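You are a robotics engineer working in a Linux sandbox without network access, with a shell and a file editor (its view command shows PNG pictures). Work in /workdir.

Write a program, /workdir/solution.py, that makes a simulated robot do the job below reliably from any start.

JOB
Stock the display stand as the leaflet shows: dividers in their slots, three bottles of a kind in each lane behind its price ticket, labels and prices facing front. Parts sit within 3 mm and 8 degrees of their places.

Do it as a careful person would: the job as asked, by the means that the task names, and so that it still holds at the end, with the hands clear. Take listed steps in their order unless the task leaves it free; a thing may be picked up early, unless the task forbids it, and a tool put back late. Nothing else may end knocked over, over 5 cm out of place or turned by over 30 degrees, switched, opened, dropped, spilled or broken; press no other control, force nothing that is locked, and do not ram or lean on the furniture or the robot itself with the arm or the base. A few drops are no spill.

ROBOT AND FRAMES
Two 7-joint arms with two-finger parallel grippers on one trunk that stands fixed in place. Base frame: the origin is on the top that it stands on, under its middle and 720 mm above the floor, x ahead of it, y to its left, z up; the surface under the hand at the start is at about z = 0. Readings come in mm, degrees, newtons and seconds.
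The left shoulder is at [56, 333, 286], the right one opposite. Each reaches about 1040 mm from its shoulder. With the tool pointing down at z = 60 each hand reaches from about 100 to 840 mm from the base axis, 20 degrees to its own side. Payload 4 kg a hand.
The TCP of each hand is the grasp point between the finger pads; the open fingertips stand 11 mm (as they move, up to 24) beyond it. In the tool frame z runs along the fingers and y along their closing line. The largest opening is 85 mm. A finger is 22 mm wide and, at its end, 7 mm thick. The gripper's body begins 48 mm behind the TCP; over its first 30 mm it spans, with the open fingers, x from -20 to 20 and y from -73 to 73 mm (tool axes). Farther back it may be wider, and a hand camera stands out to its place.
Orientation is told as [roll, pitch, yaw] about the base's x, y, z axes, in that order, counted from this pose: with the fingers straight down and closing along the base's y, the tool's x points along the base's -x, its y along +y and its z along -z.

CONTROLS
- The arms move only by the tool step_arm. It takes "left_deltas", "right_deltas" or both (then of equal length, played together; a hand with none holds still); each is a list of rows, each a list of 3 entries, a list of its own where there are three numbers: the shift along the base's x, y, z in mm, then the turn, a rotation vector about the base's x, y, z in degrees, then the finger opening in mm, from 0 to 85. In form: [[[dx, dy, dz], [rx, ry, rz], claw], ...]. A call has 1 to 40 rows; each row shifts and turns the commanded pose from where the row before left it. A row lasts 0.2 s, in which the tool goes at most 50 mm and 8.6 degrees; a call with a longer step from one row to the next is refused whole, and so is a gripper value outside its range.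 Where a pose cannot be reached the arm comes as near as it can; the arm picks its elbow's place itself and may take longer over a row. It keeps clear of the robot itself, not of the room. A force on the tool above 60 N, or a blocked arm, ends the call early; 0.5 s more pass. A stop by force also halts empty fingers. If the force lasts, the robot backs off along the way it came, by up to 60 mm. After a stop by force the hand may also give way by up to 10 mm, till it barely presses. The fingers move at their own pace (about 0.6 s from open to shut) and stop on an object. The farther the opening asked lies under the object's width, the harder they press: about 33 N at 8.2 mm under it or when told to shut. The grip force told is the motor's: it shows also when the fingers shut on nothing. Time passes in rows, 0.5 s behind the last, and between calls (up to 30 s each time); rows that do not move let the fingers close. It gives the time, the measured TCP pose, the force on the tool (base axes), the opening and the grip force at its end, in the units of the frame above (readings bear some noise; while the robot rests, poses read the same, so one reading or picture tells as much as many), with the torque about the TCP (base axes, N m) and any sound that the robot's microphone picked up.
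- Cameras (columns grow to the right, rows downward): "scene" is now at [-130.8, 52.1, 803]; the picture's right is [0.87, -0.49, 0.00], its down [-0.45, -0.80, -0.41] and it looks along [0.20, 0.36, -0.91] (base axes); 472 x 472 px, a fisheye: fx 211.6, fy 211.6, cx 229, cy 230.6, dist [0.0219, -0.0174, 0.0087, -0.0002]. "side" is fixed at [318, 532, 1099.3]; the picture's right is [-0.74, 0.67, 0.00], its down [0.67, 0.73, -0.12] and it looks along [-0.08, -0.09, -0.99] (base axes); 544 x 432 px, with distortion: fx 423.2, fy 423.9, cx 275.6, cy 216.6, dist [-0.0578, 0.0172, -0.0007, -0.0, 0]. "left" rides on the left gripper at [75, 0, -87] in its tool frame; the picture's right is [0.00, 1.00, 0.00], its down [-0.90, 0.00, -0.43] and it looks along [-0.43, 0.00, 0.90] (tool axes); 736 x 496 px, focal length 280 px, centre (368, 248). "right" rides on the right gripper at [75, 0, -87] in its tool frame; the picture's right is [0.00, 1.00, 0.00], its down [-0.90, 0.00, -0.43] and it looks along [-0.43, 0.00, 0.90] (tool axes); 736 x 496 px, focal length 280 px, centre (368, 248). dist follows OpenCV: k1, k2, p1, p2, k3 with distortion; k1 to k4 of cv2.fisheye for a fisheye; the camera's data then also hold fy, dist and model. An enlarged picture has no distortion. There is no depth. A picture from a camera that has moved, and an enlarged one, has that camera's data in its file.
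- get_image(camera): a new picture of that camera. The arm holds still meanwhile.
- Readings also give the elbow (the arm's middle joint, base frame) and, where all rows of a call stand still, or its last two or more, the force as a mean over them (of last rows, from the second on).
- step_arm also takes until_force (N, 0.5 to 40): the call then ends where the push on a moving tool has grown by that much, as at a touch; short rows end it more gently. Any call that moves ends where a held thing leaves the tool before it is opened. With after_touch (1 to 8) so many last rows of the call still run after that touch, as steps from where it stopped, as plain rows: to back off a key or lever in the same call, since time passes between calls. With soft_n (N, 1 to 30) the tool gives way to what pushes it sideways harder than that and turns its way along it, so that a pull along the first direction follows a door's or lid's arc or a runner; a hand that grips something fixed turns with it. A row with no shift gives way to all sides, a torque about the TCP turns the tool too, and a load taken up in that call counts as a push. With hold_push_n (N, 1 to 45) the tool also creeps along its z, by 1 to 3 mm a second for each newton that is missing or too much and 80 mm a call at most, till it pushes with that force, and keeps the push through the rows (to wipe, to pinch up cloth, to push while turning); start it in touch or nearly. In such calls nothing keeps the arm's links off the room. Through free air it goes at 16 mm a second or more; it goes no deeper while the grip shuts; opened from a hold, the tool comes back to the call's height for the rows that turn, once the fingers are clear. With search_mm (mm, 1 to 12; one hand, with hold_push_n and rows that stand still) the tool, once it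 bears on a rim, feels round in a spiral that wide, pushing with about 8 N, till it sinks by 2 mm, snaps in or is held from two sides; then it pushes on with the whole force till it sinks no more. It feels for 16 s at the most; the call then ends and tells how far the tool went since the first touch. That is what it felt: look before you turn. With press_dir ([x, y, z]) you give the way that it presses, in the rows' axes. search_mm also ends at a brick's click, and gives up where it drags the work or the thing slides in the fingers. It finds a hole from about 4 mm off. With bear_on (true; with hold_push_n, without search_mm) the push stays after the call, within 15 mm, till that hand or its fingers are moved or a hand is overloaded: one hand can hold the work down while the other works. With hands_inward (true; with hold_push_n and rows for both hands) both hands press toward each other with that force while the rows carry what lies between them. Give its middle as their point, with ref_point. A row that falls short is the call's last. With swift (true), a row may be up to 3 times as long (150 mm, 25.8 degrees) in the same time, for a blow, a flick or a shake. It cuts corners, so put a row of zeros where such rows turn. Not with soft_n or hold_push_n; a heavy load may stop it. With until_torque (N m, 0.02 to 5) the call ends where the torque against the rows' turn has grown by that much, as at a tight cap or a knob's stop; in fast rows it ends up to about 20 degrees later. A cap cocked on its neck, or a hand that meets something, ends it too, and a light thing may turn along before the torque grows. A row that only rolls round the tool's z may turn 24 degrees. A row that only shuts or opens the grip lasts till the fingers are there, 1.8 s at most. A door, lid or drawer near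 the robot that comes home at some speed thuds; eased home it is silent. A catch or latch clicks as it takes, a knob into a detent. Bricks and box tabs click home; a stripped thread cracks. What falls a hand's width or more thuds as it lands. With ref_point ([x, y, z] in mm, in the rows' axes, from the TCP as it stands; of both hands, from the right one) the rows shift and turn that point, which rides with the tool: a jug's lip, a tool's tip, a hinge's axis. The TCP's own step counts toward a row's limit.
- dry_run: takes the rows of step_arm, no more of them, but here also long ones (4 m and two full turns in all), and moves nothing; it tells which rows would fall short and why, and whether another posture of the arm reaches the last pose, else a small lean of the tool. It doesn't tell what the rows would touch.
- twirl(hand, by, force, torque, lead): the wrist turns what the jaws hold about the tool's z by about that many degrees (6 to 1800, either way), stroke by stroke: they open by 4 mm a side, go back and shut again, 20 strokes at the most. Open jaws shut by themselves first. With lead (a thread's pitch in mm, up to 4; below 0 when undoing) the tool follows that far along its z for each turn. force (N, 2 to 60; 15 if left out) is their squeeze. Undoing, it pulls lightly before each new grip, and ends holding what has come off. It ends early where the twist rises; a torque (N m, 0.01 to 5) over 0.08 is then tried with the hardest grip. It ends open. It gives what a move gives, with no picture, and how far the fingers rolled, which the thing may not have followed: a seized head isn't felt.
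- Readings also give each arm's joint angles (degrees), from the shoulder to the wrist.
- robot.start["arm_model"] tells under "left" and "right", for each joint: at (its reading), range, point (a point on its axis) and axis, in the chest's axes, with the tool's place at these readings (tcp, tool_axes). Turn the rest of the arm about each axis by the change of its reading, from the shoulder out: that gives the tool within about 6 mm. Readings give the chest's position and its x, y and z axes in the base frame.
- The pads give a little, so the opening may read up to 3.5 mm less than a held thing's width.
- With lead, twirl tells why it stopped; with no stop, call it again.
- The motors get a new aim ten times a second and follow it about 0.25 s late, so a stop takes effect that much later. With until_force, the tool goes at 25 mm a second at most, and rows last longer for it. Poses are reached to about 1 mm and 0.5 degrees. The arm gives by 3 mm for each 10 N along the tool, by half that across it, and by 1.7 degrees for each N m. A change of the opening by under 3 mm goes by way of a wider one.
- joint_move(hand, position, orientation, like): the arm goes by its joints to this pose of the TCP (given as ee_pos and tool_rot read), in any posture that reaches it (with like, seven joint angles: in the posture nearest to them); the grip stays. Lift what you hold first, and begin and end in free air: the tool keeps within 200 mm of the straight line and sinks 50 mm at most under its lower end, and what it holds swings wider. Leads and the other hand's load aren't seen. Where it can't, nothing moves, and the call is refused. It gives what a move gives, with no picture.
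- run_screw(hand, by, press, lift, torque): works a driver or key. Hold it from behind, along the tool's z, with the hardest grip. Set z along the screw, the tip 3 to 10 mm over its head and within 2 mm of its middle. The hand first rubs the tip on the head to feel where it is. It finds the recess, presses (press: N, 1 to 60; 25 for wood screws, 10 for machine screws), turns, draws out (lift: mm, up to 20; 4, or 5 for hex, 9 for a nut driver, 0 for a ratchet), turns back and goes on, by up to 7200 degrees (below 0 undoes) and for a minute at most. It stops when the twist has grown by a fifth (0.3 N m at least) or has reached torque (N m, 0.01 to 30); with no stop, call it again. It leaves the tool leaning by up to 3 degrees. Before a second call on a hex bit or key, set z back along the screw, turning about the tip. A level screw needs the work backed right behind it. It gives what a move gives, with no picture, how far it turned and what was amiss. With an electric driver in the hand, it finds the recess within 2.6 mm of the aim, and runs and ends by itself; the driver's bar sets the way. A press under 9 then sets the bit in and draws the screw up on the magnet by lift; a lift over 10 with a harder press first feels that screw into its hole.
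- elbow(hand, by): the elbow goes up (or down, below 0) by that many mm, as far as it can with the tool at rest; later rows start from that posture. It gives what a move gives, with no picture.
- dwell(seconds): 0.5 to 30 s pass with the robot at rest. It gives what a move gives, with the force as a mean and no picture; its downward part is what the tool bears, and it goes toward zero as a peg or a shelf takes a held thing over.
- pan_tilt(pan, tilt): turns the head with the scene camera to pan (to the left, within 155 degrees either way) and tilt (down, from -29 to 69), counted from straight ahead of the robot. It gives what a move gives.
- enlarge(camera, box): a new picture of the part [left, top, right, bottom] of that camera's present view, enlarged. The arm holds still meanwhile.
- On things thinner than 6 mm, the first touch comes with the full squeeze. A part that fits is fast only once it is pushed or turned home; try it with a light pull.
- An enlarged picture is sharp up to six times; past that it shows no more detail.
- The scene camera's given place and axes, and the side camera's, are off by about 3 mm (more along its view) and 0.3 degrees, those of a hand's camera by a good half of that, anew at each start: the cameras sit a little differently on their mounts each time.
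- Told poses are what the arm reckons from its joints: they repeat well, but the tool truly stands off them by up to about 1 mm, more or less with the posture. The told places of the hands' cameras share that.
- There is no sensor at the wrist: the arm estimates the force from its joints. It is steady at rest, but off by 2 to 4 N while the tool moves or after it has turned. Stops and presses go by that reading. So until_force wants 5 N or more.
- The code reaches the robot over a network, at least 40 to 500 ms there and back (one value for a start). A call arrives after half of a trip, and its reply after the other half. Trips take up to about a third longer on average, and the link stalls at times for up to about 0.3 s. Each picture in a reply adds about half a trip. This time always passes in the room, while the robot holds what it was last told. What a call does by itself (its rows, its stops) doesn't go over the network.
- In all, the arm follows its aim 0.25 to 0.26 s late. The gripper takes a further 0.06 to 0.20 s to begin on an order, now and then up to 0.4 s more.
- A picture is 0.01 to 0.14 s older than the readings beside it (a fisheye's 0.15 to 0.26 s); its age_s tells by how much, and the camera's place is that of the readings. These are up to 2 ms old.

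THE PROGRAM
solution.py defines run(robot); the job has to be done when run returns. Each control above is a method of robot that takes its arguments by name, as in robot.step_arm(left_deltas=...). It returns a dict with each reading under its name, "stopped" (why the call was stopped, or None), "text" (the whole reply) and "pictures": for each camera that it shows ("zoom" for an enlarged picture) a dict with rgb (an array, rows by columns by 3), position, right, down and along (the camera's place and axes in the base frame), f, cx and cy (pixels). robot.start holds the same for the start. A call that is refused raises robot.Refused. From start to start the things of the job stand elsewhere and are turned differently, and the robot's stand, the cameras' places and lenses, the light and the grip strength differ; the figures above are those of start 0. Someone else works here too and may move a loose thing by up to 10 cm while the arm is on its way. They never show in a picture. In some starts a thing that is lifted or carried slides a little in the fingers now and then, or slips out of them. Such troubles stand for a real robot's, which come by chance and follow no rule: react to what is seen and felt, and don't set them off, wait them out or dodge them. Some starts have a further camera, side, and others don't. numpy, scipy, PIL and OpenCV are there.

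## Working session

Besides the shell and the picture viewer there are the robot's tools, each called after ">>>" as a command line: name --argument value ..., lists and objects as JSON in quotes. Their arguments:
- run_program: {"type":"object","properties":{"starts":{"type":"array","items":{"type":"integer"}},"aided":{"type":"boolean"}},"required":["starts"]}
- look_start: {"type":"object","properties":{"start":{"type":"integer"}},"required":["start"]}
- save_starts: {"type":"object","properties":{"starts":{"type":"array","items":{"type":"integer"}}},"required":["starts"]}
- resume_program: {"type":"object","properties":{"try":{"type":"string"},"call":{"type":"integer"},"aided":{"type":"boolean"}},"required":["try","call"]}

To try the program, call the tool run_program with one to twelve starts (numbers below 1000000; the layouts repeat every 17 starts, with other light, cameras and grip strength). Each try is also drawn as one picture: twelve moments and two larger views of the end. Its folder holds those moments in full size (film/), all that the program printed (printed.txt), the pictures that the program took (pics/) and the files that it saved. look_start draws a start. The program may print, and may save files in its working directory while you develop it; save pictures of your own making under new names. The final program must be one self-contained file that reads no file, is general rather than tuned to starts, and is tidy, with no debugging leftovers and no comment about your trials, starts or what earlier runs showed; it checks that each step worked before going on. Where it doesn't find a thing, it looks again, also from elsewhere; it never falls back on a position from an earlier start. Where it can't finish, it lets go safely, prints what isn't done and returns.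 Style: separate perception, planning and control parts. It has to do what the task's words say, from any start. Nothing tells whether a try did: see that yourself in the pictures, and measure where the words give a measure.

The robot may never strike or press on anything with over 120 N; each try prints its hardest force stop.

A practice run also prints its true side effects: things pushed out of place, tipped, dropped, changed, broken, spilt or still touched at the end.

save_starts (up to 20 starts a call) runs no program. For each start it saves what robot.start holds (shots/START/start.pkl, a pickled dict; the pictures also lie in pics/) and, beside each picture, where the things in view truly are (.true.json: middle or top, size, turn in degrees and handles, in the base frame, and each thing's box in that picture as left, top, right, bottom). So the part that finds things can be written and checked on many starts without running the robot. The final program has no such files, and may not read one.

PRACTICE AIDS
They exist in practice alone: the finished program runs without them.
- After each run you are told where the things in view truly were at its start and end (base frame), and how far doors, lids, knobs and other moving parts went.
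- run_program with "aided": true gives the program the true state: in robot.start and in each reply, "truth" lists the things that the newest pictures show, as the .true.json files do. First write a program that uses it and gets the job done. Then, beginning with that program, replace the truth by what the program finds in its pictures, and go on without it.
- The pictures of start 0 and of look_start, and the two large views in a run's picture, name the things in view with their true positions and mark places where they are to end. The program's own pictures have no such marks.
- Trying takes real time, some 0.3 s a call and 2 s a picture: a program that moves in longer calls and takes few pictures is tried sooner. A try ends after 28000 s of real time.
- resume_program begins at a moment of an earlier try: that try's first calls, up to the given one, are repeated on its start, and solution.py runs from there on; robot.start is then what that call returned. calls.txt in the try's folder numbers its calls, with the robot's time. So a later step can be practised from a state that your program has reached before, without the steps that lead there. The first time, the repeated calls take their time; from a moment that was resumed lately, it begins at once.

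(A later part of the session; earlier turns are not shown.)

```bash
cd /workdir && cat src/26_scene.py
```

```text
ON_LEVEL, ANY_WAY = (1, 1, 0, 0, 0, 1), (1, 1, 1, 1, 1, 1)


def find_white(views):
    """The colour that a camera gives to white: that of the brightest pale surfaces in its views."""
    colours = np.vstack([view.rgb[::4, ::4].reshape(-1, 3) for view in views])
    return np.median(colours[colours.min(1) >= np.percentile(colours.min(1), 98)], axis=0)


def best_views(views, points, others=(), most=5):
    """The views that show the most of some points from the nearest."""
    def worth(view):
        return view.shows(points, others).mean() * view.focal / np.linalg.norm(view.eye - points.mean(0))
    return sorted(views, key=worth, reverse=True)[:most]


def tones_of(views, points, normal, others=(), facing=0.15):
    """The tones of points on a flat surface, from all the views that face it."""
    seen = [np.zeros((0, 3))]
    for view in views:
        shown = view.shows(points + 2 * normal, others) & (dot(unit(view.eye - points), normal) > facing)
        if shown.any():
            seen.append(view.tones(points[shown]))
    return np.vstack(seen)


def find_stand(views, last=None, stocked=()):
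    """The stand's pose, or None. It is first sought where it was last; stocked are its parts, in its frame."""
    def fitted(pose):
        parts = [solid for part in stocked for solid in part.at(pose @ part.pose).solids]
        return fit_pose(STAND, best_views(views, moved(pose, STAND.core), most=4), pose, (3, 3, 0.3, 0.05, 0.05, 1), 10, parts)

    fits = [] if last is None else [fitted(last)]
    if not fits or fits[0].support < 0.55:
        bare = [Face(WHITE, upright(0, 0, STAND_FLOOR, 90), (170, 232), "band"),
                Face(WHITE, shift(z=48) @ turn(X * 14), (232, 209), "band")]
        wall = Face(shaded(WHITE), shift(0, 100, 44) @ turn(X * 90), (232, 60))
        spotter = Spotter(views)
        for faces in [bare] + bool(stocked) * [[part_face(part, part.pose) for part in [*stocked[-4:][::-1], stocked[0]]] + [wall]]:
            pose, score = spotter.spot(faces, [np.eye(4)], ON_LEVEL)[0]
            fits += [fitted(pose @ turn(Z * yaw)) for yaw in (0, 180) if score > 0.12]
    best = max(fits, key=lambda fit: fit.support, default=None)
    return upright(*best.pose[:2, 3], 0, heading(best.pose[:3, 0])) if best and best.support > 0.42 else None


def read_lanes(views, stand):
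    """The lanes' products from left to right, by the colours of the headers on the back wall, or None."""
    headers = [tones_of(views, moved(stand, grid(x + np.arange(-26, 27, 2), [98.7], range(52, 69, 2))), -stand[:3, 1])
               for x in LANES]
    if min(map(len, headers)) < 100:
        return None
    hues = np.array([header[:, 1:].mean(0) for header in headers])

    def agreement(products):
        return dot(unit(hues - hues.mean(0)), unit(tones(np.array([p.ticket_paint[-1] for p in products]))[:, 1:])).min()

    best = max(itertools.permutations(PRODUCTS), key=agreement)
    return best if agreement(best) > 0.3 else None


def face_points(plate, side, xs, zs):
    return moved(plate.pose, grid(xs, [side * plate.shape.thickness / 2], zs))


def read_ticket(ticket, views, others=()):
    """The ticket's pose with the price at its front and, if that is in sight, the name at its top."""
    yellow = 0.0
    for side in (-1, 1):
        seen = tones_of(views, face_points(ticket, side, range(-22, 23, 4), range(15, 28, 3)), side * ticket.pose[:3, 1], others)
        yellow += side * (likeness(seen, YELLOW) - likeness(seen, ticket.product.ticket_paint)).sum()
    ticket = ticket.at(ticket.flipped(Z)) if yellow > 0 else ticket
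    foot, head = [tones_of(views, face_points(ticket, -1, range(-8, 9), zs), -ticket.pose[:3, 1], others)
                  for zs in (range(3, 8), range(35, 40))]
    if ticket.tilt > 20 and min(len(foot), len(head)) > 40 and foot[:, 0].mean() > head[:, 0].mean() + 0.1:
        return ticket.flipped(Y)
    return ticket.pose


def paint_share(part, views, others=()):
    """How well a part's cap or faces show their paint, from 0 to 1; 1 if they are out of sight."""
    if part.is_bottle:
        seen = tones_of(views, moved(part.pose, grid((-11, 0, 11), (-11, 0, 11), [part.shape.height])), part.pose[:3, 2], others)
    else:
        xs = np.linspace(-0.4, 0.4, 9) * part.shape.length
        seen = np.vstack([tones_of(views, face_points(part, side, xs, (14, 22, 30)), side * part.pose[:3, 1], others, 0.3)
                          for side in (-1, 1)])
    return likeness(seen, shaded(part_face(part).paint)).mean() if len(seen) > 4 else 1.0


def freedom(part, within):
    """How far a part may be off in its own axes: one that stands keeps its height and stays upright."""
    rise, tilt = (0.4, 0.1) if part.stands else (within / 3, 3.0)
    return within / 3, within / 3, rise, tilt, tilt, 0.001 if part.is_bottle else max(tilt, within / 5)


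def fit_part(part, views, others, within, spread=None):
    middle = shift(z=part.shape.height / 2)

    def place(numbers):
        return [part.pose @ middle @ nudge(numbers) @ inverse(middle)] * len(views)

    return EdgeFit(part.shape, views, place, spread or freedom(part, within), others).search(within).refine()


def measure(part, views, others, within, spread=None):
    """Brings a part's pose up to date; False if it isn't there."""
    fit = fit_part(part, views, others, within, spread)
    found = fit.support > 0.45 and paint_share(part.at(fit.pose), views, others) > 0.2
    part.pose = fit.pose if found else part.pose
    return found


def find_seat(plate, place, views, others):
    """Gives a plate the pose of its place, or a raised one if it has not gone home; False if it isn't there."""
    plate.pose = place.pose
    fit = fit_part(plate, views, others, 10, (0.3, 0.2, 4, 1.0, 2, 0.15))
    home = fit_part(plate, views, others, 2, (0.5, 0.3, 0.1, 1.5, 0.05, 0.15))
    rise = moved(inverse(place.pose) @ fit.pose, grid((-plate.shape.length / 2, plate.shape.length / 2), [0], [0]))[:, 2].max()
    if rise > 6 and fit.support > max(home.support + 0.04, 0.5) and fit.count > 150:
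        plate.pose = fit.pose
    return paint_share(plate, views, others) > 0.15


def find_front(part, views, others, least=0.25):
    """Turns a standing bottle's pose to where its label is; False if the views don't tell."""
    if not part.is_bottle or part.tilt > 20:
        return True
    angle, clarity = read_label(part, views, others)
    if clarity > least:
        part.pose = part.pose @ turn(Z * angle)
    return clarity > least


def see_in_hand(part, view, held):
    """A held part's pose in the tool frame, as its own hand's camera shows it, or None."""
    spread = (2.5, 0.3, 7, 1, 4, 0.01) if part.is_bottle else (0.01, 0.3, 0.01, 0.7, 0.01, 0.7)
    pads = shift(z=fingertip(view.opening) - 8)

    def place(numbers):
        return [view.tool @ pads @ nudge(numbers) @ inverse(pads) @ held]

    fit = EdgeFit(part.shape, [view], place, spread).search(16 if part.is_bottle else 3, 4000).refine()
    return inverse(view.tool) @ fit.pose if fit.support > 0.5 else None


def find_end(plate, view):
    """How far a held plate, seen edge-on, is shifted along itself: its top is even as far as its end."""
    shape, side = plate.shape, np.sign(view.tool[:3, 0] @ plate.pose[:3, 0])
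    steps = np.arange(-12, 12, 0.1)
    points = moved(plate.pose, grid(side * (shape.length / 2 + steps), np.linspace(-0.3, 0.3, 9) * shape.thickness, [shape.height]))
    shown = view.shows(points).reshape(len(steps), -1).all(1)
    seen = view.tones(points).reshape(len(steps), -1, 3).mean(1)
    sharp, smooth = [np.linalg.norm(ndimage.gaussian_filter1d(seen, blur, axis=0, order=1), axis=1) for blur in (2, 10)]
    change = shown * np.maximum(sharp - smooth - 0.004, 0)
    edge = change / (change + 0.02)
    merit = edge - (edge * (steps[:, None] - steps > 1.6)).max(1) - 0.002 * steps**2
    return side * steps[merit.argmax()] if merit.max() > 0.15 else 0.0


class SlipCheck:
    """Tells from the hand camera how a part sits in the fingers. A bottle is compared with a first view."""

    def __init__(self, part, held, view=None):
        self.part, self.held, self.first = part, held, view and see_in_hand(part, view, held)

    def pose(self, view, others):
        """The part's present pose in the tool frame."""
        part, held, now = self.part, self.held, see_in_hand(self.part, view, self.held)
        if not part.is_bottle:
            now = held if now is None else now
            along = shift(x=find_end(part.at(view.tool @ now), view))
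            self.held = held @ along
            return now @ along
        if now is not None:
            now = now if self.first is None else now @ inverse(self.first) @ held
            held = now if gap(now, held) > 2.5 else held
        angle, clarity = read_label(part.at(view.tool @ held), [view], others, 24)
        return held @ turn(Z * angle * (clarity > 0.4 and abs(angle) > 2.5))


class Clutter:
    """Where the table is bare, and the space that unknown things, such as the leaflet, may take up.

    Space is free if some view looks through it at the table or at a known thing.
    """

    CELL = 15.0

    def __init__(self, views, known, stand):
        self.axes = [np.arange(0, 850, self.CELL), np.arange(*WORK_AREA[1], self.CELL), np.arange(0, 300, self.CELL)]
        points, size = grid(*self.axes), [len(axis) for axis in self.axes]
        around = moved(stand, grid(range(-200, 201, 10), range(-200, 201, 10), [0]))
        around = around[np.min([solid.distance(around) for solid in known], axis=0) > 15]
        table = np.median(tones_of(views, around, Z), axis=0)
        bare = free = shown = 0
        for view in views:
            open_ = ~view.covered(view.hand, 6)
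            on_table = ndimage.binary_erosion((abs(view.tones() - table) < (0.55, 0.065, 0.075)).all(-1), iterations=3)
            bare = bare + view.look_up(np.float32(on_table & open_), points)
            free = free + view.look_up(np.float32((on_table | view.covered(known, 4)) & open_), points)
            shown = shown + view.look_up(np.float32(open_), points)
        beyond_robot = (points[:, 0] > 280) & (points[:, 2] < points[:, 0] - 280)
        taken = ndimage.binary_opening(((free == 0) & (shown >= 3) & beyond_robot).reshape(size), np.ones((2, 2, 2)))
        self._room = (ndimage.distance_transform_edt(~taken) - ndimage.distance_transform_edt(taken) - 0.5) * self.CELL
        self._bare = ndimage.distance_transform_edt(bare.reshape(size)[..., 0] >= 2) * self.CELL

    def room(self, points):
        """The distance from each point to unknown things; below 0 within them."""
        cells = (points - [axis[0] for axis in self.axes]) / self.CELL
        above = np.maximum(points[..., 2] - self.axes[2][-1], 0)
        return ndimage.map_coordinates(self._room, np.moveaxis(cells, -1, 0), order=1, mode="nearest") + 3 * above

    def bare_spots(self, radius):
        return grid(*self.axes[:2], [0])[self._bare.ravel() > radius]


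class Scene:
    """The stand, its places, and the parts that are known to be somewhere and are not in a hand."""

    def __init__(self, stand, products):
        self.stand, self.places = stand, leaflet_places(products)
        self.parts, self.holders, self.clutter = [], [], None

    def on_stand(self, place):
        return place.at(self.stand @ place.pose)

    def over_stand(self, point, margin=0.0):
        return (abs(moved(inverse(self.stand), point)[..., :2]) < np.add((116, 101.5), margin)).all(-1)

    def part_solids(self, without=None):
        return [solid for part in self.parts if part is not without for solid in part.solids]

    def solids(self, without=None):
        return STAND.at(self.stand) + self.holders + self.part_solids(without)

    def missing(self, kind):
        return sum(place.is_like(kind) for place in self.places) - sum(part.is_like(kind) for part in self.parts)

    def occupant(self, place):
        """The part that stands in a place, well or badly, or None."""
        misses = [(part.miss(self.on_stand(place))[0], part) for part in self.parts if part.is_like(place) and part.tilt < 20]
        return next((part for miss, part in misses if miss < 20), None)

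    def is_filled(self, place, slack):
        """Whether the place's part is within slack mm of it, and within as many degrees as go with that."""
        part, slack = self.occupant(place), slack if place.is_bottle else 3.0
        return part is not None and bool(np.all(np.array(part.miss(self.on_stand(place))) <= (slack, slack * 8 / 3)))

    def loose(self):
        """The parts that are not in a place."""
        placed = [self.occupant(place) for place in self.places]
        return [part for part in self.parts if part not in placed]

    def strays(self):
        return [part for part in self.loose() if self.over_stand(moved(part.pose, part.shape.skin)).any()]

    def is_blocked(self, place, part):
        way_in = [place.at(shift(z=height) @ self.stand @ place.pose) for height in (0, 40)]
        return any(stray.overlaps(way) or way.overlaps(stray) for stray in self.strays() if stray is not part for way in way_in)

    def candidates(self, place):
        """The parts of which one is to be moved next in order to fill a place."""
        loose = [part for part in self.loose() if part.is_like(place)]
        return ([part for part in self.strays() if part.is_bottle or part in loose]
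                or [part for part in [self.occupant(place)] if part] or [part for part in loose if not part.stands] or loose)

    def move_stand(self, stand):
        for part in self.parts:
            if self.over_stand(part.middle):
                part.pose = stand @ inverse(self.stand) @ part.pose
        self.stand = stand

    def measure_stand(self, view, held=()):
        """Brings the stand's pose up to date from a close view; False if it isn't where it was."""
        fit = self._fit_stand(view, held)
        if fit.count > 120 and fit.support > 0.6:
            self.move_stand(fit.pose)
        return fit.count <= 120 or fit.support > 0.6

    def _fit_stand(self, view, held=()):
        level = upright(*self.stand[:2, 3], 0, heading(self.stand[:3, 0]))
        return fit_pose(STAND, [view], level, (2, 2, 0.6, 0.08, 0.08, 0.5), 7, [*self.part_solids(), *held])

    def inspect(self, views):
        """Measures the parts in the stand against the stand itself; False if something isn't there."""
        fits = [fit for fit in map(self._fit_stand, views) if fit.support > 0.55]
        if len(fits) < 2:
            return False
        views, count = [fit.views[0].carried(self.stand @ inverse(fit.pose)) for fit in fits], len(self.parts)
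        for place, part in [(place, self.occupant(place)) for place in self.places if self.occupant(place)]:
            others = self.solids(part)
            if not (measure(part, views, others, 10) if part.is_bottle else find_seat(part, self.on_stand(place), views, others)):
                self.parts.remove(part)
            find_front(part, views, others)
        return len(self.parts) == count

    def survey(self, views):
        """Finds anew all the parts but those that are in their places."""
        self.parts = [part for part in map(self.occupant, self.places) if part]
        self._find_standing_bottles(views)
        self._find_racked_plates(views)
        for kind in {place.name: place for place in self.places}.values():
            if self.missing(kind):
                self._find_fallen(kind, views)
        for part in self.loose():
            self._find_front(part, views)
        self.clutter = Clutter(views, self.solids(), self.stand)

    def _admit(self, part, views):
        """Takes in a supposed part if there is room for it and its edges are seen."""
        if self.missing(part) and not any(part.overlaps(other) or other.overlaps(part) for other in self.parts):
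            others = self.solids()
            if measure(part, best_views(views, moved(part.pose, part.shape.core), others), others, 8):
                self.parts.append(part)

    def _admit_best(self, found, views, least):
        """Tries distinct (score, part) pairs, best first."""
        tried = []
        for score, part in sorted(found, key=lambda pair: -pair[0]):
            if score > least and len(tried) < 30 and not any(p.is_like(part) and p.miss(part)[0] < 6 for p in tried):
                tried.append(part)
                self._admit(part.at(part.pose), views)

    def _find_standing_bottles(self, views):
        spotter, found = Spotter(views, self.part_solids()), []
        for product, floor in itertools.product(PRODUCTS, (0, STAND_FLOOR)):
            kind = Part(product.bottle, product, np.eye(4))
            found += [(score, kind.at(pose)) for pose, score in spotter.spot([part_face(kind)], [shift(z=floor)], (1, 1, 0, 0, 0, 0))
                      if self.over_stand(pose[:3, 3]) == (floor > 0) and self.missing(kind)]
        self._admit_best(found, views, 0.4)

    def _find_racked_plates(self, views):
        spotter, known = Spotter(views, self.part_solids()), list(self.parts)
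        for kind in {place.name: place for place in self.places if not place.is_bottle and self.missing(place)}.values():
            band = (Face(WOOD, shift(z=8), (70, 36), "band") if kind.product
                    else Face(SLATE, shift(z=DIVIDER.height), (DIVIDER.length, DIVIDER.thickness), "band"))
            found = spotter.spot([part_face(kind), band], [shift(z=HOLDER_FLOOR)], ON_LEVEL)
            self._admit_best([(score, kind.at(pose)) for pose, score in found if not self.over_stand(pose[:3, 3])],
                             views, 0.15 if kind.product else 0.27)
        if not self.holders:
            self.holders = [solid for part in self.parts if part not in known for solid in holder_of(part)]

    def _find_fallen(self, kind, views):
        shape, lying = kind.shape, turn(X * 90) @ shift(z=-kind.shape.height / 2)
        if kind.is_bottle:
            faces = [Face(paint, shift(z=np.mean(ends)) @ turn(X * 90), (2 * radius, np.ptp(ends)))
                     for paint, radius, ends in ((kind.product.label_paint, shape.radius, shape.label),
                                                 (kind.product.cap_paint, shape.cap_radius, shape.cap))]
            postures = [shift(z=shape.radius + floor) @ lying for floor in (0, STAND_FLOOR, 45)]
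        else:
            faces = [part_face(kind)]
            postures = [shift(z=height) @ turn(X * roll) @ lying for height, roll in ((2, 0), (16, 0), (20, 50), (35, 40), (55, 0))]
        found = Spotter(views, self.part_solids()).spot(faces, postures, ANY_WAY)
        self._admit_best([(score, kind.at(pose)) for pose, score in found if moved(pose, shape.corners)[:, 2].min() > -12],
                         views, 0.2)

    def _find_front(self, part, views):
        """Turns a part's pose so that its top is up and its front is where the print says."""
        others = self.solids(part)
        views = best_views(views, moved(part.pose, part.shape.core), others, 10)
        if not part.is_bottle and part.tilt > 90:
            part.pose = part.flipped(X)
        if part.shape is TICKET:
            part.pose = read_ticket(part, views, others)
        find_front(part, views, others, 0)


def part_face(part, pose=np.eye(4)):
    """The top of a bottle's cap, or the face of a plate."""
    shape = part.shape
    if part.is_bottle:
        return Face(part.product.cap_paint, pose @ shift(z=shape.height), 2 * [2 * shape.cap_radius], "disc")
    paint = part.product.ticket_paint + YELLOW if part.product else SLATE
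    return Face(paint, pose @ shift(z=shape.height / 2) @ turn(X * 90), (shape.length, shape.height))


def holder_of(plate):
    """The piece of the rack or of the ticket strip in which a plate stands."""
    if plate.product:
        return [block((-44, 44), (-18, 18), (-HOLDER_FLOOR, 8)).at(plate.pose)]
    return [block(xs, (-18, 18), (-HOLDER_FLOOR, top)).at(plate.pose)
            for xs, top in (((-58, -42), 15), ((-42, 42), 0), ((42, 58), 15))]
```

```bash
cd /workdir && cat src/30_kinematics.py src/32_grasps.py src/34_planner.py
```

```text
# ======================================================================================
# Planning: reach, clearance and the choice of grasps and views
# ======================================================================================

class Reach:
    """What one arm can reach with its elbow up, and paths that swing round its base."""

    UPPER_ARM, FOREARM, HAND = 420.8, 314.3, 309.5

    def __init__(self, shoulder):
        self.shoulder = np.asarray(shoulder, float)

    def _wrist(self, poses):
        return poses[..., :3, 3] - self.HAND * poses[..., :3, 2] - self.shoulder

    def bearing(self, pose):
        return heading(self._wrist(pose))

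    def spin(self, poses):
        """The tool's turn about its own axis, counted from the middle of the last joint's range."""
        elbow_axis = unit(np.cross(Z, self._wrist(poses)))
        return angle_about(poses[..., :3, 2], -elbow_axis, poses[..., :3, 1])

    def margin(self, poses):
        """Degrees left to the nearest joint limit or singular posture; below 0 is out of reach."""
        wrist, tool = self._wrist(poses), poses[..., :3, 2]
        span = np.linalg.norm(wrist, axis=-1)
        upper, fore = self.UPPER_ARM, self.FOREARM
        elbow_bend = np.degrees(np.arccos(np.clip((span**2 - upper**2 - fore**2) / (2 * upper * fore), -1, 1)))
        dip = np.arccos(np.clip((span**2 + fore**2 - upper**2) / (2 * span * fore), -1, 1))[..., None]
        elbow_axis = unit(np.cross(Z, wrist))
        forearm = unit(wrist) * np.cos(dip) + np.cross(elbow_axis, unit(wrist)) * np.sin(dip)
        wrist_axis = unit(np.cross(forearm, tool))
        wrist_bend = angle_between(forearm, tool)
        forearm_roll = angle_about(forearm, elbow_axis, wrist_axis)
        spin = self.spin(poses)
        last_joint = spin - angle_about(tool, elbow_axis, wrist_axis)
        radius = np.linalg.norm(wrist[..., :2], axis=-1)
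        return np.min([elbow_bend - 20, 141 - elbow_bend, wrist_bend - 18, 112 - wrist_bend,
                       75 - abs(forearm_roll), 160 - abs(spin), 160 - abs(last_joint), (radius - 170) / 4], axis=0)

    def _coordinates(self, pose):
        wrist = self._wrist(pose)
        lean = turn(-Z * heading(wrist))[:3, :3] @ pose[:3, 2]
        return np.array([heading(wrist), np.hypot(*wrist[:2]), pose[2, 3], self.spin(pose), *lean])

    def _pose(self, coordinates):
        bearing, radius, height, spin = coordinates[:4]
        tool = unit(coordinates[4:])
        across = unit(-Y + tool * tool[1])
        pose = shift(radius + self.HAND * tool[0], self.HAND * tool[1], height)
        pose[:3, :3] = np.column_stack([np.cross(across, tool), across, tool])
        return upright(*self.shoulder[:2], 0, bearing) @ pose @ turn(Z * spin)

    def swing(self, start, goal, last_joint=None):
        """Poses from start to goal that cut across where they can, but go round the arm's base
        and keep the last joint in its range."""
        first, last = self._coordinates(start), self._coordinates(goal)
        if last_joint is not None:
            first[3] = last_joint + wrapped(first[3] - last_joint)
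        shares = np.linspace(0, 1, 2 + int(np.linalg.norm((last - first) * [0.8, 0.1, 0.1, 0.2, 12, 12, 12])))
        path = first + np.outer(shares, last - first)
        sweep = np.radians(np.clip(abs(last[0] - first[0]), 1, 170))
        chord = np.sin(sweep) / (np.sin(sweep * (1 - shares)) / first[1] + np.sin(sweep * shares) / last[1])
        path[:, 1] = np.maximum(chord, np.minimum(path[:, 1], 300))
        return np.array([self._pose(coordinates) for coordinates in path])

    def station(self, bearing, radius, height, spin):
        """A pose with the tool pointing down, given by its bearing and distance from the arm's base."""
        return self._pose(np.array([bearing, radius, height, spin, 0, 0, -1.0]))


class Lens:
    """What a hand camera shows of points that are given in its tool's frame."""

    def __init__(self, view):
        self.from_tool = inverse(view.told) @ view.tool
        self.focal, self.centre, self.size = view.focal, view.centre, view.size

    def pixels(self, points):
        local = moved(self.from_tool, points)
        return self.centre + self.focal * local[:, :2] / np.maximum(local[:, 2:], 1.0)

    def shows(self, points):
        pixels = self.pixels(points)
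        return ((pixels > 8) & (pixels < self.size - 8)).all(1) & ~hidden(gripper_solids(WIDE_OPEN), CAMERA, points, 3)

    def box(self, points, border=45):
        """The part of the picture to enlarge so as to show the points."""
        pixels = np.clip(self.pixels(points), 0, self.size)
        size = np.clip(np.ptp(pixels, axis=0) + 2 * border, self.size / 4, self.size)
        size = self.size * (size / self.size).max()
        corner = np.clip((pixels.min(0) + pixels.max(0) - size) / 2, 0, self.size - size)
        return [int(value) for value in (*corner, *(corner + size))]


CAMERA_AND_WRIST = [block((55, 100), (-22, 22), (-125, -75)), block((0, 85), (-50, 50), (-230, -150)),
                    block((-38, 38), (-38, 38), (-350, -92))]


def hand_solids(opening):
    return gripper_solids(opening) + CAMERA_AND_WRIST


@functools.lru_cache(None)
def hand_points(opening):
    """Points all over the gripper, its camera and the wrist, in the tool frame."""
    return np.vstack([solid.edge_points(10)[0] for solid in gripper_solids(opening)]
                     + [solid.edge_points(25)[0] for solid in CAMERA_AND_WRIST]
                     + [solid.corners for solid in hand_solids(opening)])


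def clearance(poses, points, solids, enough=20.0):
    """For each pose of the tool, the room that its points keep from the solids."""
    points = moved_by_each(np.asarray(poses), points)
    room, low, high = np.full(points.shape[:2], enough), points.min((0, 1)) - enough, points.max((0, 1)) + enough
    for solid in solids:
        first, last = solid.corners.min(0), solid.corners.max(0)
        if (first < high).all() and (last > low).all():
            near = ((points > first - enough) & (points < last + enough)).all(-1)
            room[near] = np.minimum(room[near], solid.distance(points[near]))
    return room.min(1)


@dataclass(eq=False)
class Grasp:
    """The tool's pose in a part's frame, the part's width there, and the opening to come and go with.

    With a final grasp the part can be set into the stand.
    """
    pose: np.ndarray
    width: float
    opening: float
    cost: float
    final: bool

    @property
    def points(self):
        return closing_points(self.width, self.opening)


@functools.lru_cache(None)
def closing_points(width, opening):
    """The open hand and the shut fingers, whose very tips may touch what a part lies on."""
    shut = hand_points(width)
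    return np.vstack([hand_points(opening), shut[shut[:, 2] > -20] - 3 * Z])


def pinch(point, yaw, lean, depth, width):
    """The tool leaning about its closing line, its pads on a point and reaching depth below it."""
    beyond = (depth - 11 * abs(np.sin(np.radians(lean)))) / np.cos(np.radians(lean))
    return upright(*point, yaw) @ turn(Y * lean) @ TOOL_DOWN @ shift(z=beyond - fingertip(width))


def cap_grasps(bottle):
    width = round(2 * bottle.cap_radius)
    return [Grasp(pinch(Z * (bottle.height - 9), yaw, lean, 10 + abs(lean) / 15, width), width, width + 8, abs(lean), True)
            for yaw in range(0, 360, 15) for lean in range(-60, 61, 15)]


def face_grasps(plate):
    """A plate pinched between its faces: over its top edge, or else over one of the others."""
    offsets, depth, most = ((0, -12, 12, -30, 30, -55, 55), 13, 40) if plate is DIVIDER else ((0,), 9, 60)
    grasps = []
    for x, yaw, lean in itertools.product(offsets, (0, 180), range(-most, most + 1, 10)):
        pose = pinch((x, 0, plate.height - depth), yaw, lean, depth + abs(lean) / 15, plate.thickness)
        corner = moved(inverse(pose), (np.sign(pose[0, 0]) * plate.length / 2, 0, plate.height)) - CAMERA
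        end_in_sight = -0.55 < corner[0] / corner[2] < 0.2
        grasps.append(Grasp(pose, plate.thickness, 14, abs(lean) + abs(x) / 2 + 30 * (not end_in_sight), True))
    for roll, yaw, lean in itertools.product((-90, 90, 180), (0, 180), (-30, 0, 30)):
        edge = (plate.height if roll == 180 else plate.length) / 2
        pose = shift(z=plate.height / 2) @ turn(Y * roll) @ pinch(Z * (edge - 8), yaw, lean, 8, plate.thickness)
        grasps.append(Grasp(pose, plate.thickness, 14, 20 + abs(lean) / 2 + edge / 3, False))
    return grasps


def edge_grasps(plate):
    """A plate held between two opposite edges: as it lies flat, or a ticket as it stands."""
    ways = ([(x, 0, plate.height) for x in (0, -25, 25, -60, 60)] if plate is DIVIDER
            else [(0, 0, plate.height), (0, 90, plate.length)])
    grasps = [Grasp(shift(z=plate.height / 2) @ turn(X * side) @ pinch(X * x, yaw + half, lean, plate.thickness / 2 + 0.8, width),
                    width, width + 18, 30 + 2 * abs(lean) + abs(x) / 2, False)
              for x, yaw, width in ways for side in (-90, 90) for half in (0, 180) for lean in (-20, 0, 20)]
    if plate is TICKET:
        grasps += [Grasp(pinch(Z * (plate.height - 12), yaw, lean, 12, plate.length), plate.length, plate.length + 12,
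                         10 + abs(lean) / 3, False) for yaw in (-90, 90) for lean in range(-60, 61, 15)]
    return grasps


@functools.lru_cache(None)
def grasps_of(shape):
    return cap_grasps(shape) if isinstance(shape, BottleShape) else face_grasps(shape) + edge_grasps(shape)


@functools.lru_cache(None)
def handover_costs(plate):
    """What it costs to pass a plate from each grasp (rows) to each grasp of the other hand (columns)."""
    grasps = grasps_of(plate)
    takers = np.array([grasp.pose for grasp in grasps if grasp.width == plate.thickness])
    costs = np.full((len(grasps), len(grasps)), np.inf)
    for row, giver in zip(costs, grasps):
        angles = angle_between(giver.pose[:3, 2], takers[:, :3, 2])
        apart = np.flatnonzero((angles > 55) & (angles < 125))
        if len(apart):
            solids = hand_solids(giver.width) + gripper_solids(giver.opening)
            room = clearance(inverse(giver.pose) @ takers[apart], hand_points(24), solids)
            row[apart] = np.where(room > 3, 150 + 4 * (20 - room) + abs(angles[apart] - 95), np.inf)
    return costs + [grasp.cost for grasp in grasps]


@dataclass(eq=False)
class Load:
    """A part in a hand: its pose in the tool frame, and where it could be put back."""
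    part: Part
    grasp: Grasp
    pose: np.ndarray
    origin: np.ndarray = None
    slip_check: object = None

    @property
    def points(self):
        return np.vstack([hand_points(self.grasp.width), moved(self.pose, self.part.shape.skin)])


TABLE = block((-2000, 2000), (-2000, 2000), (-50, 0))
MAST = block((-150, 35), (-40, 40), (0, 900))
ABOVE_BOTTLES = 138.0
HOVER = 45.0


def towards(azimuth, tilt):
    """The direction that is tilted from straight up toward an azimuth."""
    return (turn(Z * azimuth) @ turn(Y * tilt))[:3, 2]


class Planner:
    """Chooses arms, grasps, views and routes, and learns to shun poses that have failed."""

    def __init__(self, arms):
        self.arms, self.scene, self.failures = arms, None, []
        self.body = [MAST] + [cylinder(50, 0, 700).at(shift(*arm.reach.shoulder[:2])) for arm in arms]
        self.random = np.random.default_rng(0)

    def other(self, arm):
        return self.arms[arm is self.arms[0]]

    def things(self, arm, without=None):
        """What may be in an arm's way or sight: the known things, and the other hand if that offers a part."""
        other = self.other(arm)
        offering = [solid.at(other.pose) for solid in hand_solids(other.opening)] if other.load else []
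        return offering + (self.scene.solids(without) if self.scene else [])

    def shun(self, arm, tool):
        self.failures.append((arm, tool))

    def _strain(self, arm, tools):
        """The cost of tool poses for joints near their ends and for earlier failures; endless out of reach."""
        margin = arm.reach.margin(tools)
        costs = np.where(margin > -4, np.maximum(20 - margin, 0) + 8 * np.maximum(3 - margin, 0), np.inf)
        for failed in (tool for who, tool in self.failures if who is arm):
            costs += 100 * np.maximum(1 - np.linalg.norm((tools - failed)[:, :3] * [1.6, 1.6, 1.6, 0.02], axis=(1, 2)), 0)
        return costs

    def _crowding(self, tools, points, solids, wanted):
        """The cost of tool poses for having less room than wanted; endless where the hand would touch."""
        room = clearance(tools, points, solids + self.body + [TABLE], wanted)
        unknown = self.scene.clutter.room(moved_by_each(tools, points[::5])).min(1) if self.scene.clutter else 20
        return np.where(room > 1.2, 25 * (1 - room / wanted) + 2 * np.clip(20 - unknown, 0, 40), np.inf)

    def route(self, arm, goal, load, start=None):
        """Three legs, up, across and down: as low as clears everything, and round the robot's body."""
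        start, last_joint = (arm.pose, arm.last_joint) if start is None else (start, None)
        points = load.points if load else hand_points(WIDE_OPEN)
        things = self.things(arm, load.part if load else None) + [TABLE]
        lowest = max(min(start[2, 3], goal[2, 3]), 0 if load else ABOVE_BOTTLES + fingertip(0))
        options = []
        for height in np.arange(lowest, max(lowest + 1, 340), 12):
            path = arm.reach.swing(raised(start, height), raised(goal, height), last_joint)
            bow = np.sin(np.linspace(0, np.pi, len(path))) ** 0.7
            for _ in range(6):
                room = clearance(path, points[::3], self.body, 45.0)
                if room.min() > min(room[0], room[-1]) - 3:
                    break
                path[1:-1, 0, 3] += 25 * bow[1:-1]
            options.append((clearance(path, points, things, 14.0).min(), path))
            if options[-1][0] >= 14:
                break
        path = max(options, key=lambda option: option[0])[1]
        return list(path[:1]), list(path[1:]), [goal]

    def sight_lines(self, arm, part):
        """The slanting directions from which a part is seen best."""
        lines = np.array([towards(azimuth, 38) for azimuth in range(0, 360, 20)])
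        points, things = moved(part.pose, part.shape.core), self.things(arm, part)
        worth = np.array([1 - hidden(things, part.middle + 270 * line, points).mean() for line in lines])
        if not part.is_bottle:
            worth *= np.minimum(abs(lines @ part.pose[:3, 1]), 0.45)
        return lines[worth >= 0.8 * worth.max()]

    def viewpoints(self, arm, points, lines, distance, near):
        """Tool poses, best first, that show the points from one of some directions and are turned like a near one."""
        turns = [turn(tilt) @ turn(Z * yaw) for yaw in range(0, 360, 20) for tilt in grid(*2 * [range(-40, 41, 20)], [0])]
        sights = unit(np.array([(-0.15, 0, 1), (-0.45, 0, 1), (-0.8, 0, 1), (-0.2, -0.5, 1), (-0.2, 0.5, 1)]))
        tools, sights = np.repeat(turns @ near, len(sights), axis=0), np.tile(sights, (len(turns), 1))
        tools[:, :3, 3] = points.mean(0) - dot(tools[:, :3, :3], (CAMERA + distance * sights)[:, None])
        shown = arm.lens.shows(moved_by_each(inverse(tools), points).reshape(-1, 3)).reshape(len(tools), -1)
        costs = (self._strain(arm, tools) + 100 * (1 - shown.mean(1)) + 0.15 * angle_between(tools[:, :3, 2], -Z)
                 + 1.5 * angle_between(-dot(tools[:, :3, :3], sights[:, None])[:, None], lines).min(1)
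                 + 0.06 * abs(arm.reach.spin(tools) - arm.reach.spin(near))
                 + np.maximum(ABOVE_BOTTLES + fingertip(0) - tools[:, 2, 3], 0))
        best = np.argsort(costs)[:200]
        costs = costs[best] + self._crowding(tools[best], hand_points(WIDE_OPEN), self.things(arm), 50.0)
        return tools[best[np.argsort(costs)][np.sort(costs) < np.inf]]

    def _handling_costs(self, arm, part, pose):
        """The cost of holding a part at a pose with each grasp, and of lifting it clear from there."""
        grasps = grasps_of(part.shape)
        tools = pose @ np.array([grasp.pose for grasp in grasps])
        lifted = shift(z=ABOVE_BOTTLES if part.is_bottle else 100) @ tools
        costs = np.maximum(self._strain(arm, tools), self._strain(arm, lifted))
        for fingers in {(grasp.width, grasp.opening) for grasp in grasps}:
            chosen = (costs < np.inf) & [(grasp.width, grasp.opening) == fingers for grasp in grasps]
            if chosen.any():
                costs[chosen] += self._crowding(tools[chosen], closing_points(*fingers), self.scene.solids(part), 8.0)
        return costs

    def placings(self, arm, part, place):
        """For each grasp, the cost of setting a part into a place, and the part's pose there in the stand's frame."""
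        grasps = grasps_of(part.shape)
        if not part.is_like(place) or (part.is_bottle and part.tilt > 20) or self.scene.is_blocked(place, part):
            return np.full(len(grasps), np.inf), None
        costs = np.array([self._handling_costs(arm, part, self.scene.stand @ pose) for pose in place.twins])
        return np.where([grasp.final for grasp in grasps], costs.min(0), np.inf), np.array(place.twins)[costs.argmin(0)]

    def _onward_costs(self, part, direct):
        """For each arm and grasp, the cost of bringing a part to its place when it may be regrasped:
        a bottle is stood on the table for that, and a plate goes from hand to hand."""
        if part.is_bottle:
            return {arm: np.minimum(direct[arm], 200) for arm in self.arms}
        costs = direct
        for _ in range(3):
            costs = {arm: np.minimum(direct[arm], (handover_costs(part.shape) + costs[self.other(arm)]).min(1))
                     for arm in self.arms}
        return costs

    def choose(self, parts, place, active):
        """The best (arm, part, grasp, pose in the stand) for filling a place with one of some parts, or None.

        The pose is None if the part has to be regrasped on its way.
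        """
        options = []
        for part in parts:
            grasps = grasps_of(part.shape)
            taking = {arm: self._handling_costs(arm, part, part.pose) + [grasp.cost + 15 * (arm is not active) for grasp in grasps]
                      for arm in self.arms}
            placing = {arm: self.placings(arm, part, place) for arm in self.arms}
            onward = direct = {arm: placing[arm][0] for arm in self.arms}
            if min((taking[arm] + direct[arm]).min() for arm in self.arms) > 180:
                onward = self._onward_costs(part, direct)
            for arm in self.arms:
                best = np.argmin(taking[arm] + onward[arm])
                pose = placing[arm][1][best] if onward[arm][best] == direct[arm][best] < np.inf else None
                options.append((taking[arm][best] + onward[arm][best], (arm, part, grasps[best], pose)))
        cost, choice = min(options, key=lambda option: option[0], default=(np.inf, None))
        return choice if cost < np.inf else None

    def handover(self, giver, place):
        """The grasp with which the other hand should take a held plate, and the plate's pose for that, or None."""
        taker, part, grasps = self.other(giver), giver.load.part, grasps_of(giver.load.part.shape)
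        onward = self._onward_costs(part, {arm: self.placings(arm, part, place)[0] for arm in self.arms})
        costs = handover_costs(part.shape)[grasps.index(giver.load.grasp)] + onward[taker]
        poses = np.tile(np.eye(4), (30000, 1, 1))
        poses[:, :3, :3] = Rotation.from_quat(self.random.normal(size=(len(poses), 4))).as_matrix()
        poses[:, :3, 3] = self.random.uniform((280, -100, 240), (440, 100, 330), (len(poses), 3))
        for grasp in (grasps[index] for index in np.argsort(costs)[:8] if costs[index] < np.inf):
            strain = 0
            for arm, tools in ((giver, poses @ inverse(giver.load.pose)), (taker, poses @ grasp.pose)):
                strain += self._strain(arm, tools) + self._strain(arm, tools @ shift(z=-2 * HOVER))
                strain += angle_between(tools[:, :3, 2], np.array([0.2, -arm.outward, -1]))
            if strain.min() < 160:
                return grasp, poses[strain.argmin()]
        return None

    def resting_pose(self, arm):
        """An upright pose for a held part on a bare spot of the table, near the stand, or None."""
        spots = self.scene.clutter.bare_spots(50)
        room = np.min([solid.distance(spots + 10 * Z) for solid in self.scene.solids()], axis=0)
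        spots = spots[room > np.ptp(arm.load.part.shape.corners[:, 0]) / 2 + 35]
        spots = spots[np.argsort(np.linalg.norm(spots - self.scene.stand[:3, 3], axis=1))[:900:3]]
        if not len(spots):
            return None
        poses = np.array([upright(*spot, yaw) for spot in spots for yaw in range(0, 360, 30)])
        tools = poses @ inverse(arm.load.pose)
        costs = (self._strain(arm, tools) + self._strain(arm, shift(z=ABOVE_BOTTLES) @ tools)
                 + 0.1 * np.linalg.norm((poses - self.scene.stand)[:, :3, 3], axis=1)
                 + sum(np.maximum(270 - np.linalg.norm(poses[:, :2, 3] - each.reach.shoulder[:2], axis=1), 0) for each in self.arms))
        best = np.argsort(costs)[:200]
        costs = costs[best] + self._crowding(tools[best], arm.load.grasp.points, self.scene.solids(), 15.0)
        return poses[best[costs.argmin()]] if costs.min() < np.inf else None
```

```bash
cd /workdir && cat src/40_control.py src/42_hands.py
```

```text
# ======================================================================================
# Control: moving the arms, and the steps of handling a part
# ======================================================================================

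class Setback(Exception):
    """A step did not work out; the job looks again and plans anew."""


class Arm:
    """One arm with its gripper and camera. All moves start from the measured pose."""

    def __init__(self, robot, side):
        self.robot, self.side = robot, side
        model = robot.start["arm_model"][side]
        self.reach = Reach(np.add(robot.start["chest position"], [*model["point"][0][:2], model["point"][1][2]]))
        self.outward = np.sign(self.reach.shoulder[1])
        self._bearing_sign = np.sign(model["axis"][0][2])
        self._spin_sign = np.sign(np.dot(model["axis"][6], model["tool_axes"][2]))
        self._read(robot.start)
        self.claw, self.load = WIDE_OPEN, None
        self.calibration = Calibration(np.eye(4), np.full(3, 200.0))
        self.lens = Lens(self.look())

    def _read(self, reply):
        self.pose = shift(*reply[f"{self.side}_ee_pos"])
        self.pose[:3, :3] = Rotation.from_euler("xyz", reply[f"{self.side}_tool_rot"], degrees=True).as_matrix()
        self.pose = self.pose @ TOOL_DOWN
        joints = reply[f"{self.side}_joint angles"]
        self.twist, self.last_joint = abs(joints[2]), self._spin_sign * joints[6]
        self.opening = float(np.clip(reply[f"{self.side}_width"], 0, WIDE_OPEN))
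        return reply

    def look(self, points=None):
        """A new picture, enlarged on some points if they are given."""
        if points is None:
            picture = self.robot.get_image(camera=self.side)["pictures"][self.side]
        else:
            box = self.lens.box(moved(inverse(self.pose), points))
            picture = self.robot.enlarge(camera=self.side, box=box)["pictures"]["zoom"]
        return View(picture, self.pose, self.opening, self.calibration)

    def _rows(self, legs, stride, twist=8.0):
        """Rows along legs, each a list of poses, with even steps inside each leg."""
        rows, here = [], self.pose
        for leg in legs:
            poses = [here, *leg]
            efforts = [max(gap(a, b) / stride, np.linalg.norm(turn_between(a, b)) / twist, 1e-6)
                       for a, b in zip(poses, poses[1:])]
            progress = np.r_[0, np.cumsum(efforts)]
            for mark in np.linspace(0, progress[-1], int(np.ceil(progress[-1])) + 1)[1:]:
                i = min(np.searchsorted(progress, mark), len(efforts)) - 1
                share, (a, b) = (mark - progress[i]) / efforts[i], poses[i:i + 2]
                there = turn(share * turn_between(a, b)) @ a
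                there[:3, 3] = a[:3, 3] + share * (b - a)[:3, 3]
                rows.append([(there - here)[:3, 3].round(3).tolist(), turn_between(here, there).round(3).tolist(), self.claw])
                here = there
        return rows

    def _step(self, rows, **limits):
        reply = self._read(self.robot.step_arm(**{f"{self.side}_deltas": rows}, **limits))
        if self.load and ("left the tool" in (reply["stopped"] or "") or not self.holds(self.load.grasp.width)):
            name, self.load = self.load.part.name, None
            raise Setback(f"the {name} slipped out of the {self.side} hand")
        return reply

    def holds(self, width):
        return max(width - 5, width / 2) < self.opening < width + 3

    def follow(self, *legs, stride=40.0, **limits):
        """Moves along the legs; returns why it ended early, or None."""
        rows = self._rows(legs, stride)
        for first in range(0, len(rows), 40):
            reply = self._step(rows[first:first + 40], **limits)
            if reply["stopped"]:
                return reply["stopped"]
        goal = legs[-1][-1]
        return "out of reach" if gap(self.pose, goal) > 6 or np.linalg.norm(turn_between(self.pose, goal)) > 4 else None

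    def move(self, *legs, **settings):
        trouble = self.follow(*legs, **settings)
        if trouble:
            raise Setback(f"the {self.side} arm stopped: {trouble}")

    def creep(self, goal, stride=5.0):
        """Goes slowly toward a goal till it is there or touches something; returns the mm that are left."""
        for _ in range(6):
            before = self.pose
            if not self.follow([goal], stride=stride, until_force=7) or min(gap(self.pose, before), gap(self.pose, goal)) < 1.5:
                break
        return gap(self.pose, goal)

    def feel_down(self):
        """Feels round for the slot on whose rim a held plate stands."""
        self._step(self._rows([[self.pose]], 1.0), hold_push_n=8, search_mm=3, press_dir=[0, 0, -1])

    def can_follow(self, *legs):
        """Asks the robot, without moving, whether it could go along the legs."""
        rows = next(rows for rows in (self._rows(legs, 40.0 * k, 10.0 * k) for k in itertools.count(1)) if len(rows) <= 40)
        try:
            return "every row is in reach" in self.robot.dry_run(**{f"{self.side}_deltas": rows})["text"]
        except self.robot.Refused:
            return False

    def grip(self, claw):
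        self.claw = float(claw)
        self.follow([self.pose])

    def reposture(self, station):
        """Goes by its joints to a station, with the elbow straight above the arm."""
        like = [self._bearing_sign * self.reach.bearing(station), 15, 0, 80, 0, 85, self._spin_sign * self.reach.spin(station)]
        orientation = Rotation.from_matrix((station @ TOOL_DOWN)[:3, :3]).as_euler("xyz", degrees=True)
        try:
            self._read(self.robot.joint_move(hand=self.side, position=station[:3, 3].tolist(),
                                             orientation=orientation.tolist(), like=[float(angle) for angle in like]))
        except self.robot.Refused:
            self.move(self.reach.swing(self.pose, station, self.last_joint))
        if gap(self.pose, station) > 10:
            raise Setback(f"the {self.side} arm did not get to its station")


class Hands:
    """The steps that the two arms can take. One arm works while the other waits at its side."""

    RING_RADIUS, RING_HEIGHT = 420.0, 380.0

    def __init__(self, planner):
        self.planner, self.active = planner, None

    @property
    def scene(self):
        return self.planner.scene

    def travel(self, arm, goal, down=True):
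        """Goes to a goal or to a pose straight above it; it feels its way wherever it sinks among things."""
        up, across, _ = self.planner.route(arm, goal, arm.load)
        trouble = arm.follow(up, across)
        if not trouble and down and gap(across[-1], goal) > 1 and arm.creep(goal) > 4:
            trouble = "something is in the way"
        if trouble:
            self.planner.shun(arm, goal)
            raise Setback(f"the {arm.side} arm stopped: {trouble}")

    def _swing_round(self, arm, bearing, spin):
        arm.claw = WIDE_OPEN if arm.pose[2, 3] > ABOVE_BOTTLES else arm.claw
        if arm.pose[2, 3] < self.RING_HEIGHT - 70:
            above = arm.reach.station(arm.reach.bearing(arm.pose), self.RING_RADIUS, self.RING_HEIGHT, np.clip(arm.last_joint, -150, 150))
            trouble = arm.follow(*self.planner.route(arm, above, None)[:2])
            if arm.pose[2, 3] < 250:
                raise Setback(f"the {arm.side} arm cannot rise: {trouble}")
        arm.reposture(arm.reach.station(bearing, self.RING_RADIUS, self.RING_HEIGHT, spin))

    def park(self, arm):
        if abs(arm.reach.bearing(arm.pose) - 90 * arm.outward) > 5 or arm.pose[2, 3] < self.RING_HEIGHT - 10:
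            self._swing_round(arm, 90 * arm.outward, np.clip(arm.last_joint, -90, 90))

    def face(self, arm, tool):
        """Brings an arm into a fresh posture near a pose, if it is far from it or has wound itself up."""
        bearing = arm.outward * np.clip(arm.outward * arm.reach.bearing(tool), -50, 90)
        if abs(bearing - arm.reach.bearing(arm.pose)) > 80 or arm.twist > 55:
            self._swing_round(arm, bearing, np.clip(arm.reach.spin(tool), -150, 150))

    def call(self, arm, tool):
        """Makes an arm the working one, about to go to a pose."""
        self.park(self.planner.other(arm))
        self.face(arm, tool)
        self.active = arm

    def look_from(self, arm, station):
        self.call(arm, station)
        arm.claw = WIDE_OPEN
        self.travel(arm, station)
        return arm.look()

    def look_at(self, arm, shape, pose, lines, distance, near):
        """An enlarged view of a thing from one of some directions."""
        arm.claw = WIDE_OPEN
        for _ in range(8):
            for tool in self.planner.viewpoints(arm, moved(pose, shape.core), lines, distance, near)[:1]:
                if arm.can_follow(*self.planner.route(arm, tool, None)):
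                    self.travel(arm, tool)
                    return arm.look(moved(pose, shape.corners))
                self.planner.shun(arm, tool)
        raise Setback(f"the {arm.side} arm finds no place to look from")

    def look_at_stand(self, arm, directions):
        """Views of the stand from (azimuth, tilt) directions, where azimuth 0 is its front."""
        stand = self.scene.stand
        over = arm.reach.station(heading(stand[:3, 3] - arm.reach.shoulder), self.RING_RADIUS, self.RING_HEIGHT, 0)
        self.call(arm, over)
        return [self.look_at(arm, STAND, stand, [towards(heading(-stand[:3, 1]) + azimuth, tilt)], 310,
                             over @ turn(Z * arm.last_joint)) for azimuth, tilt in directions]

    def examine(self, arm, part, near):
        """Measures a part and reads its label, from as many sides as that takes; returns the views."""
        views, lines, others = [], self.planner.sight_lines(arm, part), self.planner.things(arm, part)
        while len(lines) and len(views) < 3:
            views.append(self.look_at(arm, part.shape, part.pose, lines, 270, near))
            if not measure(part, views, others, 10):
                raise Setback(f"the {part.name} is not where it was")
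            if find_front(part, views, others) and (part.stands or len(views) > 1):
                break
            lines = lines[angle_between(lines, views[-1].eye - part.middle) > 35]
        return views

    def can_take(self, arm, part, grasp, goal):
        """Whether the robot confirms the way to a grasp and, if a goal is given, on to there."""
        tool = part.pose @ grasp.pose
        legs = [*self.planner.route(arm, tool @ shift(z=-HOVER), None), [tool]]
        arm.claw = grasp.opening + 6.0
        possible = arm.can_follow(*legs)
        if possible and goal is not None:
            start, tool = tool, goal @ grasp.pose
            possible = arm.can_follow(*legs, *self.planner.route(arm, tool, Load(part, grasp, inverse(grasp.pose)), start))
        if not possible:
            self.planner.shun(arm, tool)
        return possible

    def take(self, arm, part, grasp, views):
        """Measures a part once more from right above it, and grips it."""
        others = self.planner.things(arm, part)
        room = clearance([part.pose @ grasp.pose], grasp.points, others + self.planner.body + [TABLE])[0]
        arm.claw = float(min(grasp.opening + 2 * np.clip(room - 4, 0, 7), WIDE_OPEN))
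        self.travel(arm, part.pose @ grasp.pose @ shift(z=-HOVER))
        if not measure(part, [arm.look()] + ([] if part.is_bottle and part.stands else views), others, 6):
            raise Setback(f"the {part.name} is not where it was")
        tool = part.pose @ grasp.pose
        arm.move([tool @ shift(z=-30)])
        short = arm.creep(tool)
        if short < 3.5:
            arm.grip(0)
        if short >= 3.5 or not arm.holds(grasp.width):
            self.planner.shun(arm, tool)
            self._withdraw(arm, max(arm.opening + 6, grasp.opening))
            raise Setback(f"the {arm.side} hand did not get hold of the {part.name}")
        self.scene.parts.remove(part)
        origin = part.pose if part.stands and not self.scene.over_stand(part.middle) else None
        arm.load = Load(part, grasp, between_pads(inverse(arm.pose) @ tool) @ inverse(grasp.pose), origin)
        arm.load.slip_check = SlipCheck(part, arm.load.pose, arm.look() if part.is_bottle else None)

    def lift(self, arm):
        arm.move([shift(z=25) @ arm.pose], stride=8)

    def _check_load(self, arm):
        """Brings the held part's pose in the hand up to date; returns a whole view."""
        load, view = arm.load, arm.look()
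        if load.part.is_bottle:
            load.pose = load.slip_check.pose(view, self.scene.solids())
        elif load.grasp.final:
            corners = load.part.shape.corners
            near_end = moved(arm.pose @ load.pose, corners[corners[:, 0] * load.pose[0, 0] > 0])
            load.pose = load.slip_check.pose(arm.look(near_end), self.scene.solids())
        return view

    def _withdraw(self, arm, opening):
        arm.load = None
        arm.grip(min(opening, WIDE_OPEN))
        arm.follow([arm.pose @ shift(z=-HOVER)], stride=12)

    def _release(self, arm, pose):
        self.scene.parts.append(arm.load.part.at(pose))
        self._withdraw(arm, arm.load.grasp.opening)

    def insert(self, arm, pose):
        """Sets the held part into the stand, at a pose in the stand's frame."""
        load = arm.load
        entry = 13 if load.part.shape is TICKET else 22
        lean_on_wall = 0.8 * (load.part.shape is DIVIDER)

        def aim(height, back=lean_on_wall):
            return self.scene.stand @ shift(0, back, height) @ pose @ inverse(load.pose)

        def check():
            view = self._check_load(arm)
            if not self.scene.measure_stand(view, load.part.at(arm.pose @ load.pose).solids):
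                raise Setback("the stand is not where it was")

        self.travel(arm, aim(entry + 32), down=False)
        check()
        ways = np.array([aim(entry + 12, back) for back in (0, -2, 2, -4, 4)])
        above = ways[clearance(ways, load.points, self.scene.solids(), 4.5).argmax()]
        arm.move([raised(above, arm.pose[2, 3])])
        arm.creep(above)
        for allowance in (4.0, 4.0, 8.0) if load.part.is_bottle else (2.5, 2.5, entry / 2):
            check()
            arm.creep(aim(entry + 3))
            if arm.creep(aim(-0.7), stride=2) > allowance and not load.part.is_bottle:
                arm.feel_down()
            if arm.pose[2, 3] - aim(0)[2, 3] < allowance:
                return self._release(arm, self.scene.stand @ pose)
            arm.move([shift(z=12) @ arm.pose], stride=8)
        self.planner.shun(arm, aim(0))
        raise Setback(f"the {load.part.name} does not go into its place")

    def set_down(self, arm, pose=None):
        """Stands the held part at a pose, or else on a bare spot of the table."""
        self._check_load(arm)
        pose = self.planner.resting_pose(arm) if pose is None else pose
        if pose is None:
            raise Setback(f"there is no spot for the {arm.load.part.name}")
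        tool = pose @ inverse(arm.load.pose)
        self.travel(arm, shift(z=25) @ tool)
        arm.creep(shift(z=-2) @ tool, stride=2)
        self._release(arm, pose)

    def hand_over(self, giver, place):
        """Passes the held plate to the other hand, and returns that one's arm."""
        taker, part, meeting = self.planner.other(giver), giver.load.part, self.planner.handover(giver, place)
        if meeting is None:
            raise Setback(f"there is no way to pass the {part.name} on")
        grasp, pose = meeting
        self.travel(giver, pose @ inverse(giver.load.pose))
        part.pose = giver.pose @ giver.load.pose
        self.scene.parts.append(part)
        self._swing_round(taker, 20 * taker.outward, np.clip(taker.reach.spin(pose @ grasp.pose), -150, 150))
        views = self.examine(taker, part, pose @ grasp.pose)
        giver.load.pose = inverse(giver.pose) @ part.pose
        if not self.can_take(taker, part, grasp, None):
            self.scene.parts.remove(part)
            self.park(taker)
            return giver
        self.take(taker, part, grasp, views)
        self._withdraw(giver, giver.load.grasp.opening)
        giver.follow([giver.pose @ shift(z=-HOVER)])
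        self.travel(giver, giver.reach.station(20 * giver.outward, self.RING_RADIUS, self.RING_HEIGHT, np.clip(giver.last_joint, -150, 150)))
        self.park(giver)
        self.active = taker
        return taker


def between_pads(offset):
    """What is left of a part's offset from its grasp once the pads have centred it."""
    return shift(offset[0, 3], 0, offset[2, 3]) @ turn(Y * turn_between(np.eye(4), offset)[1])
```

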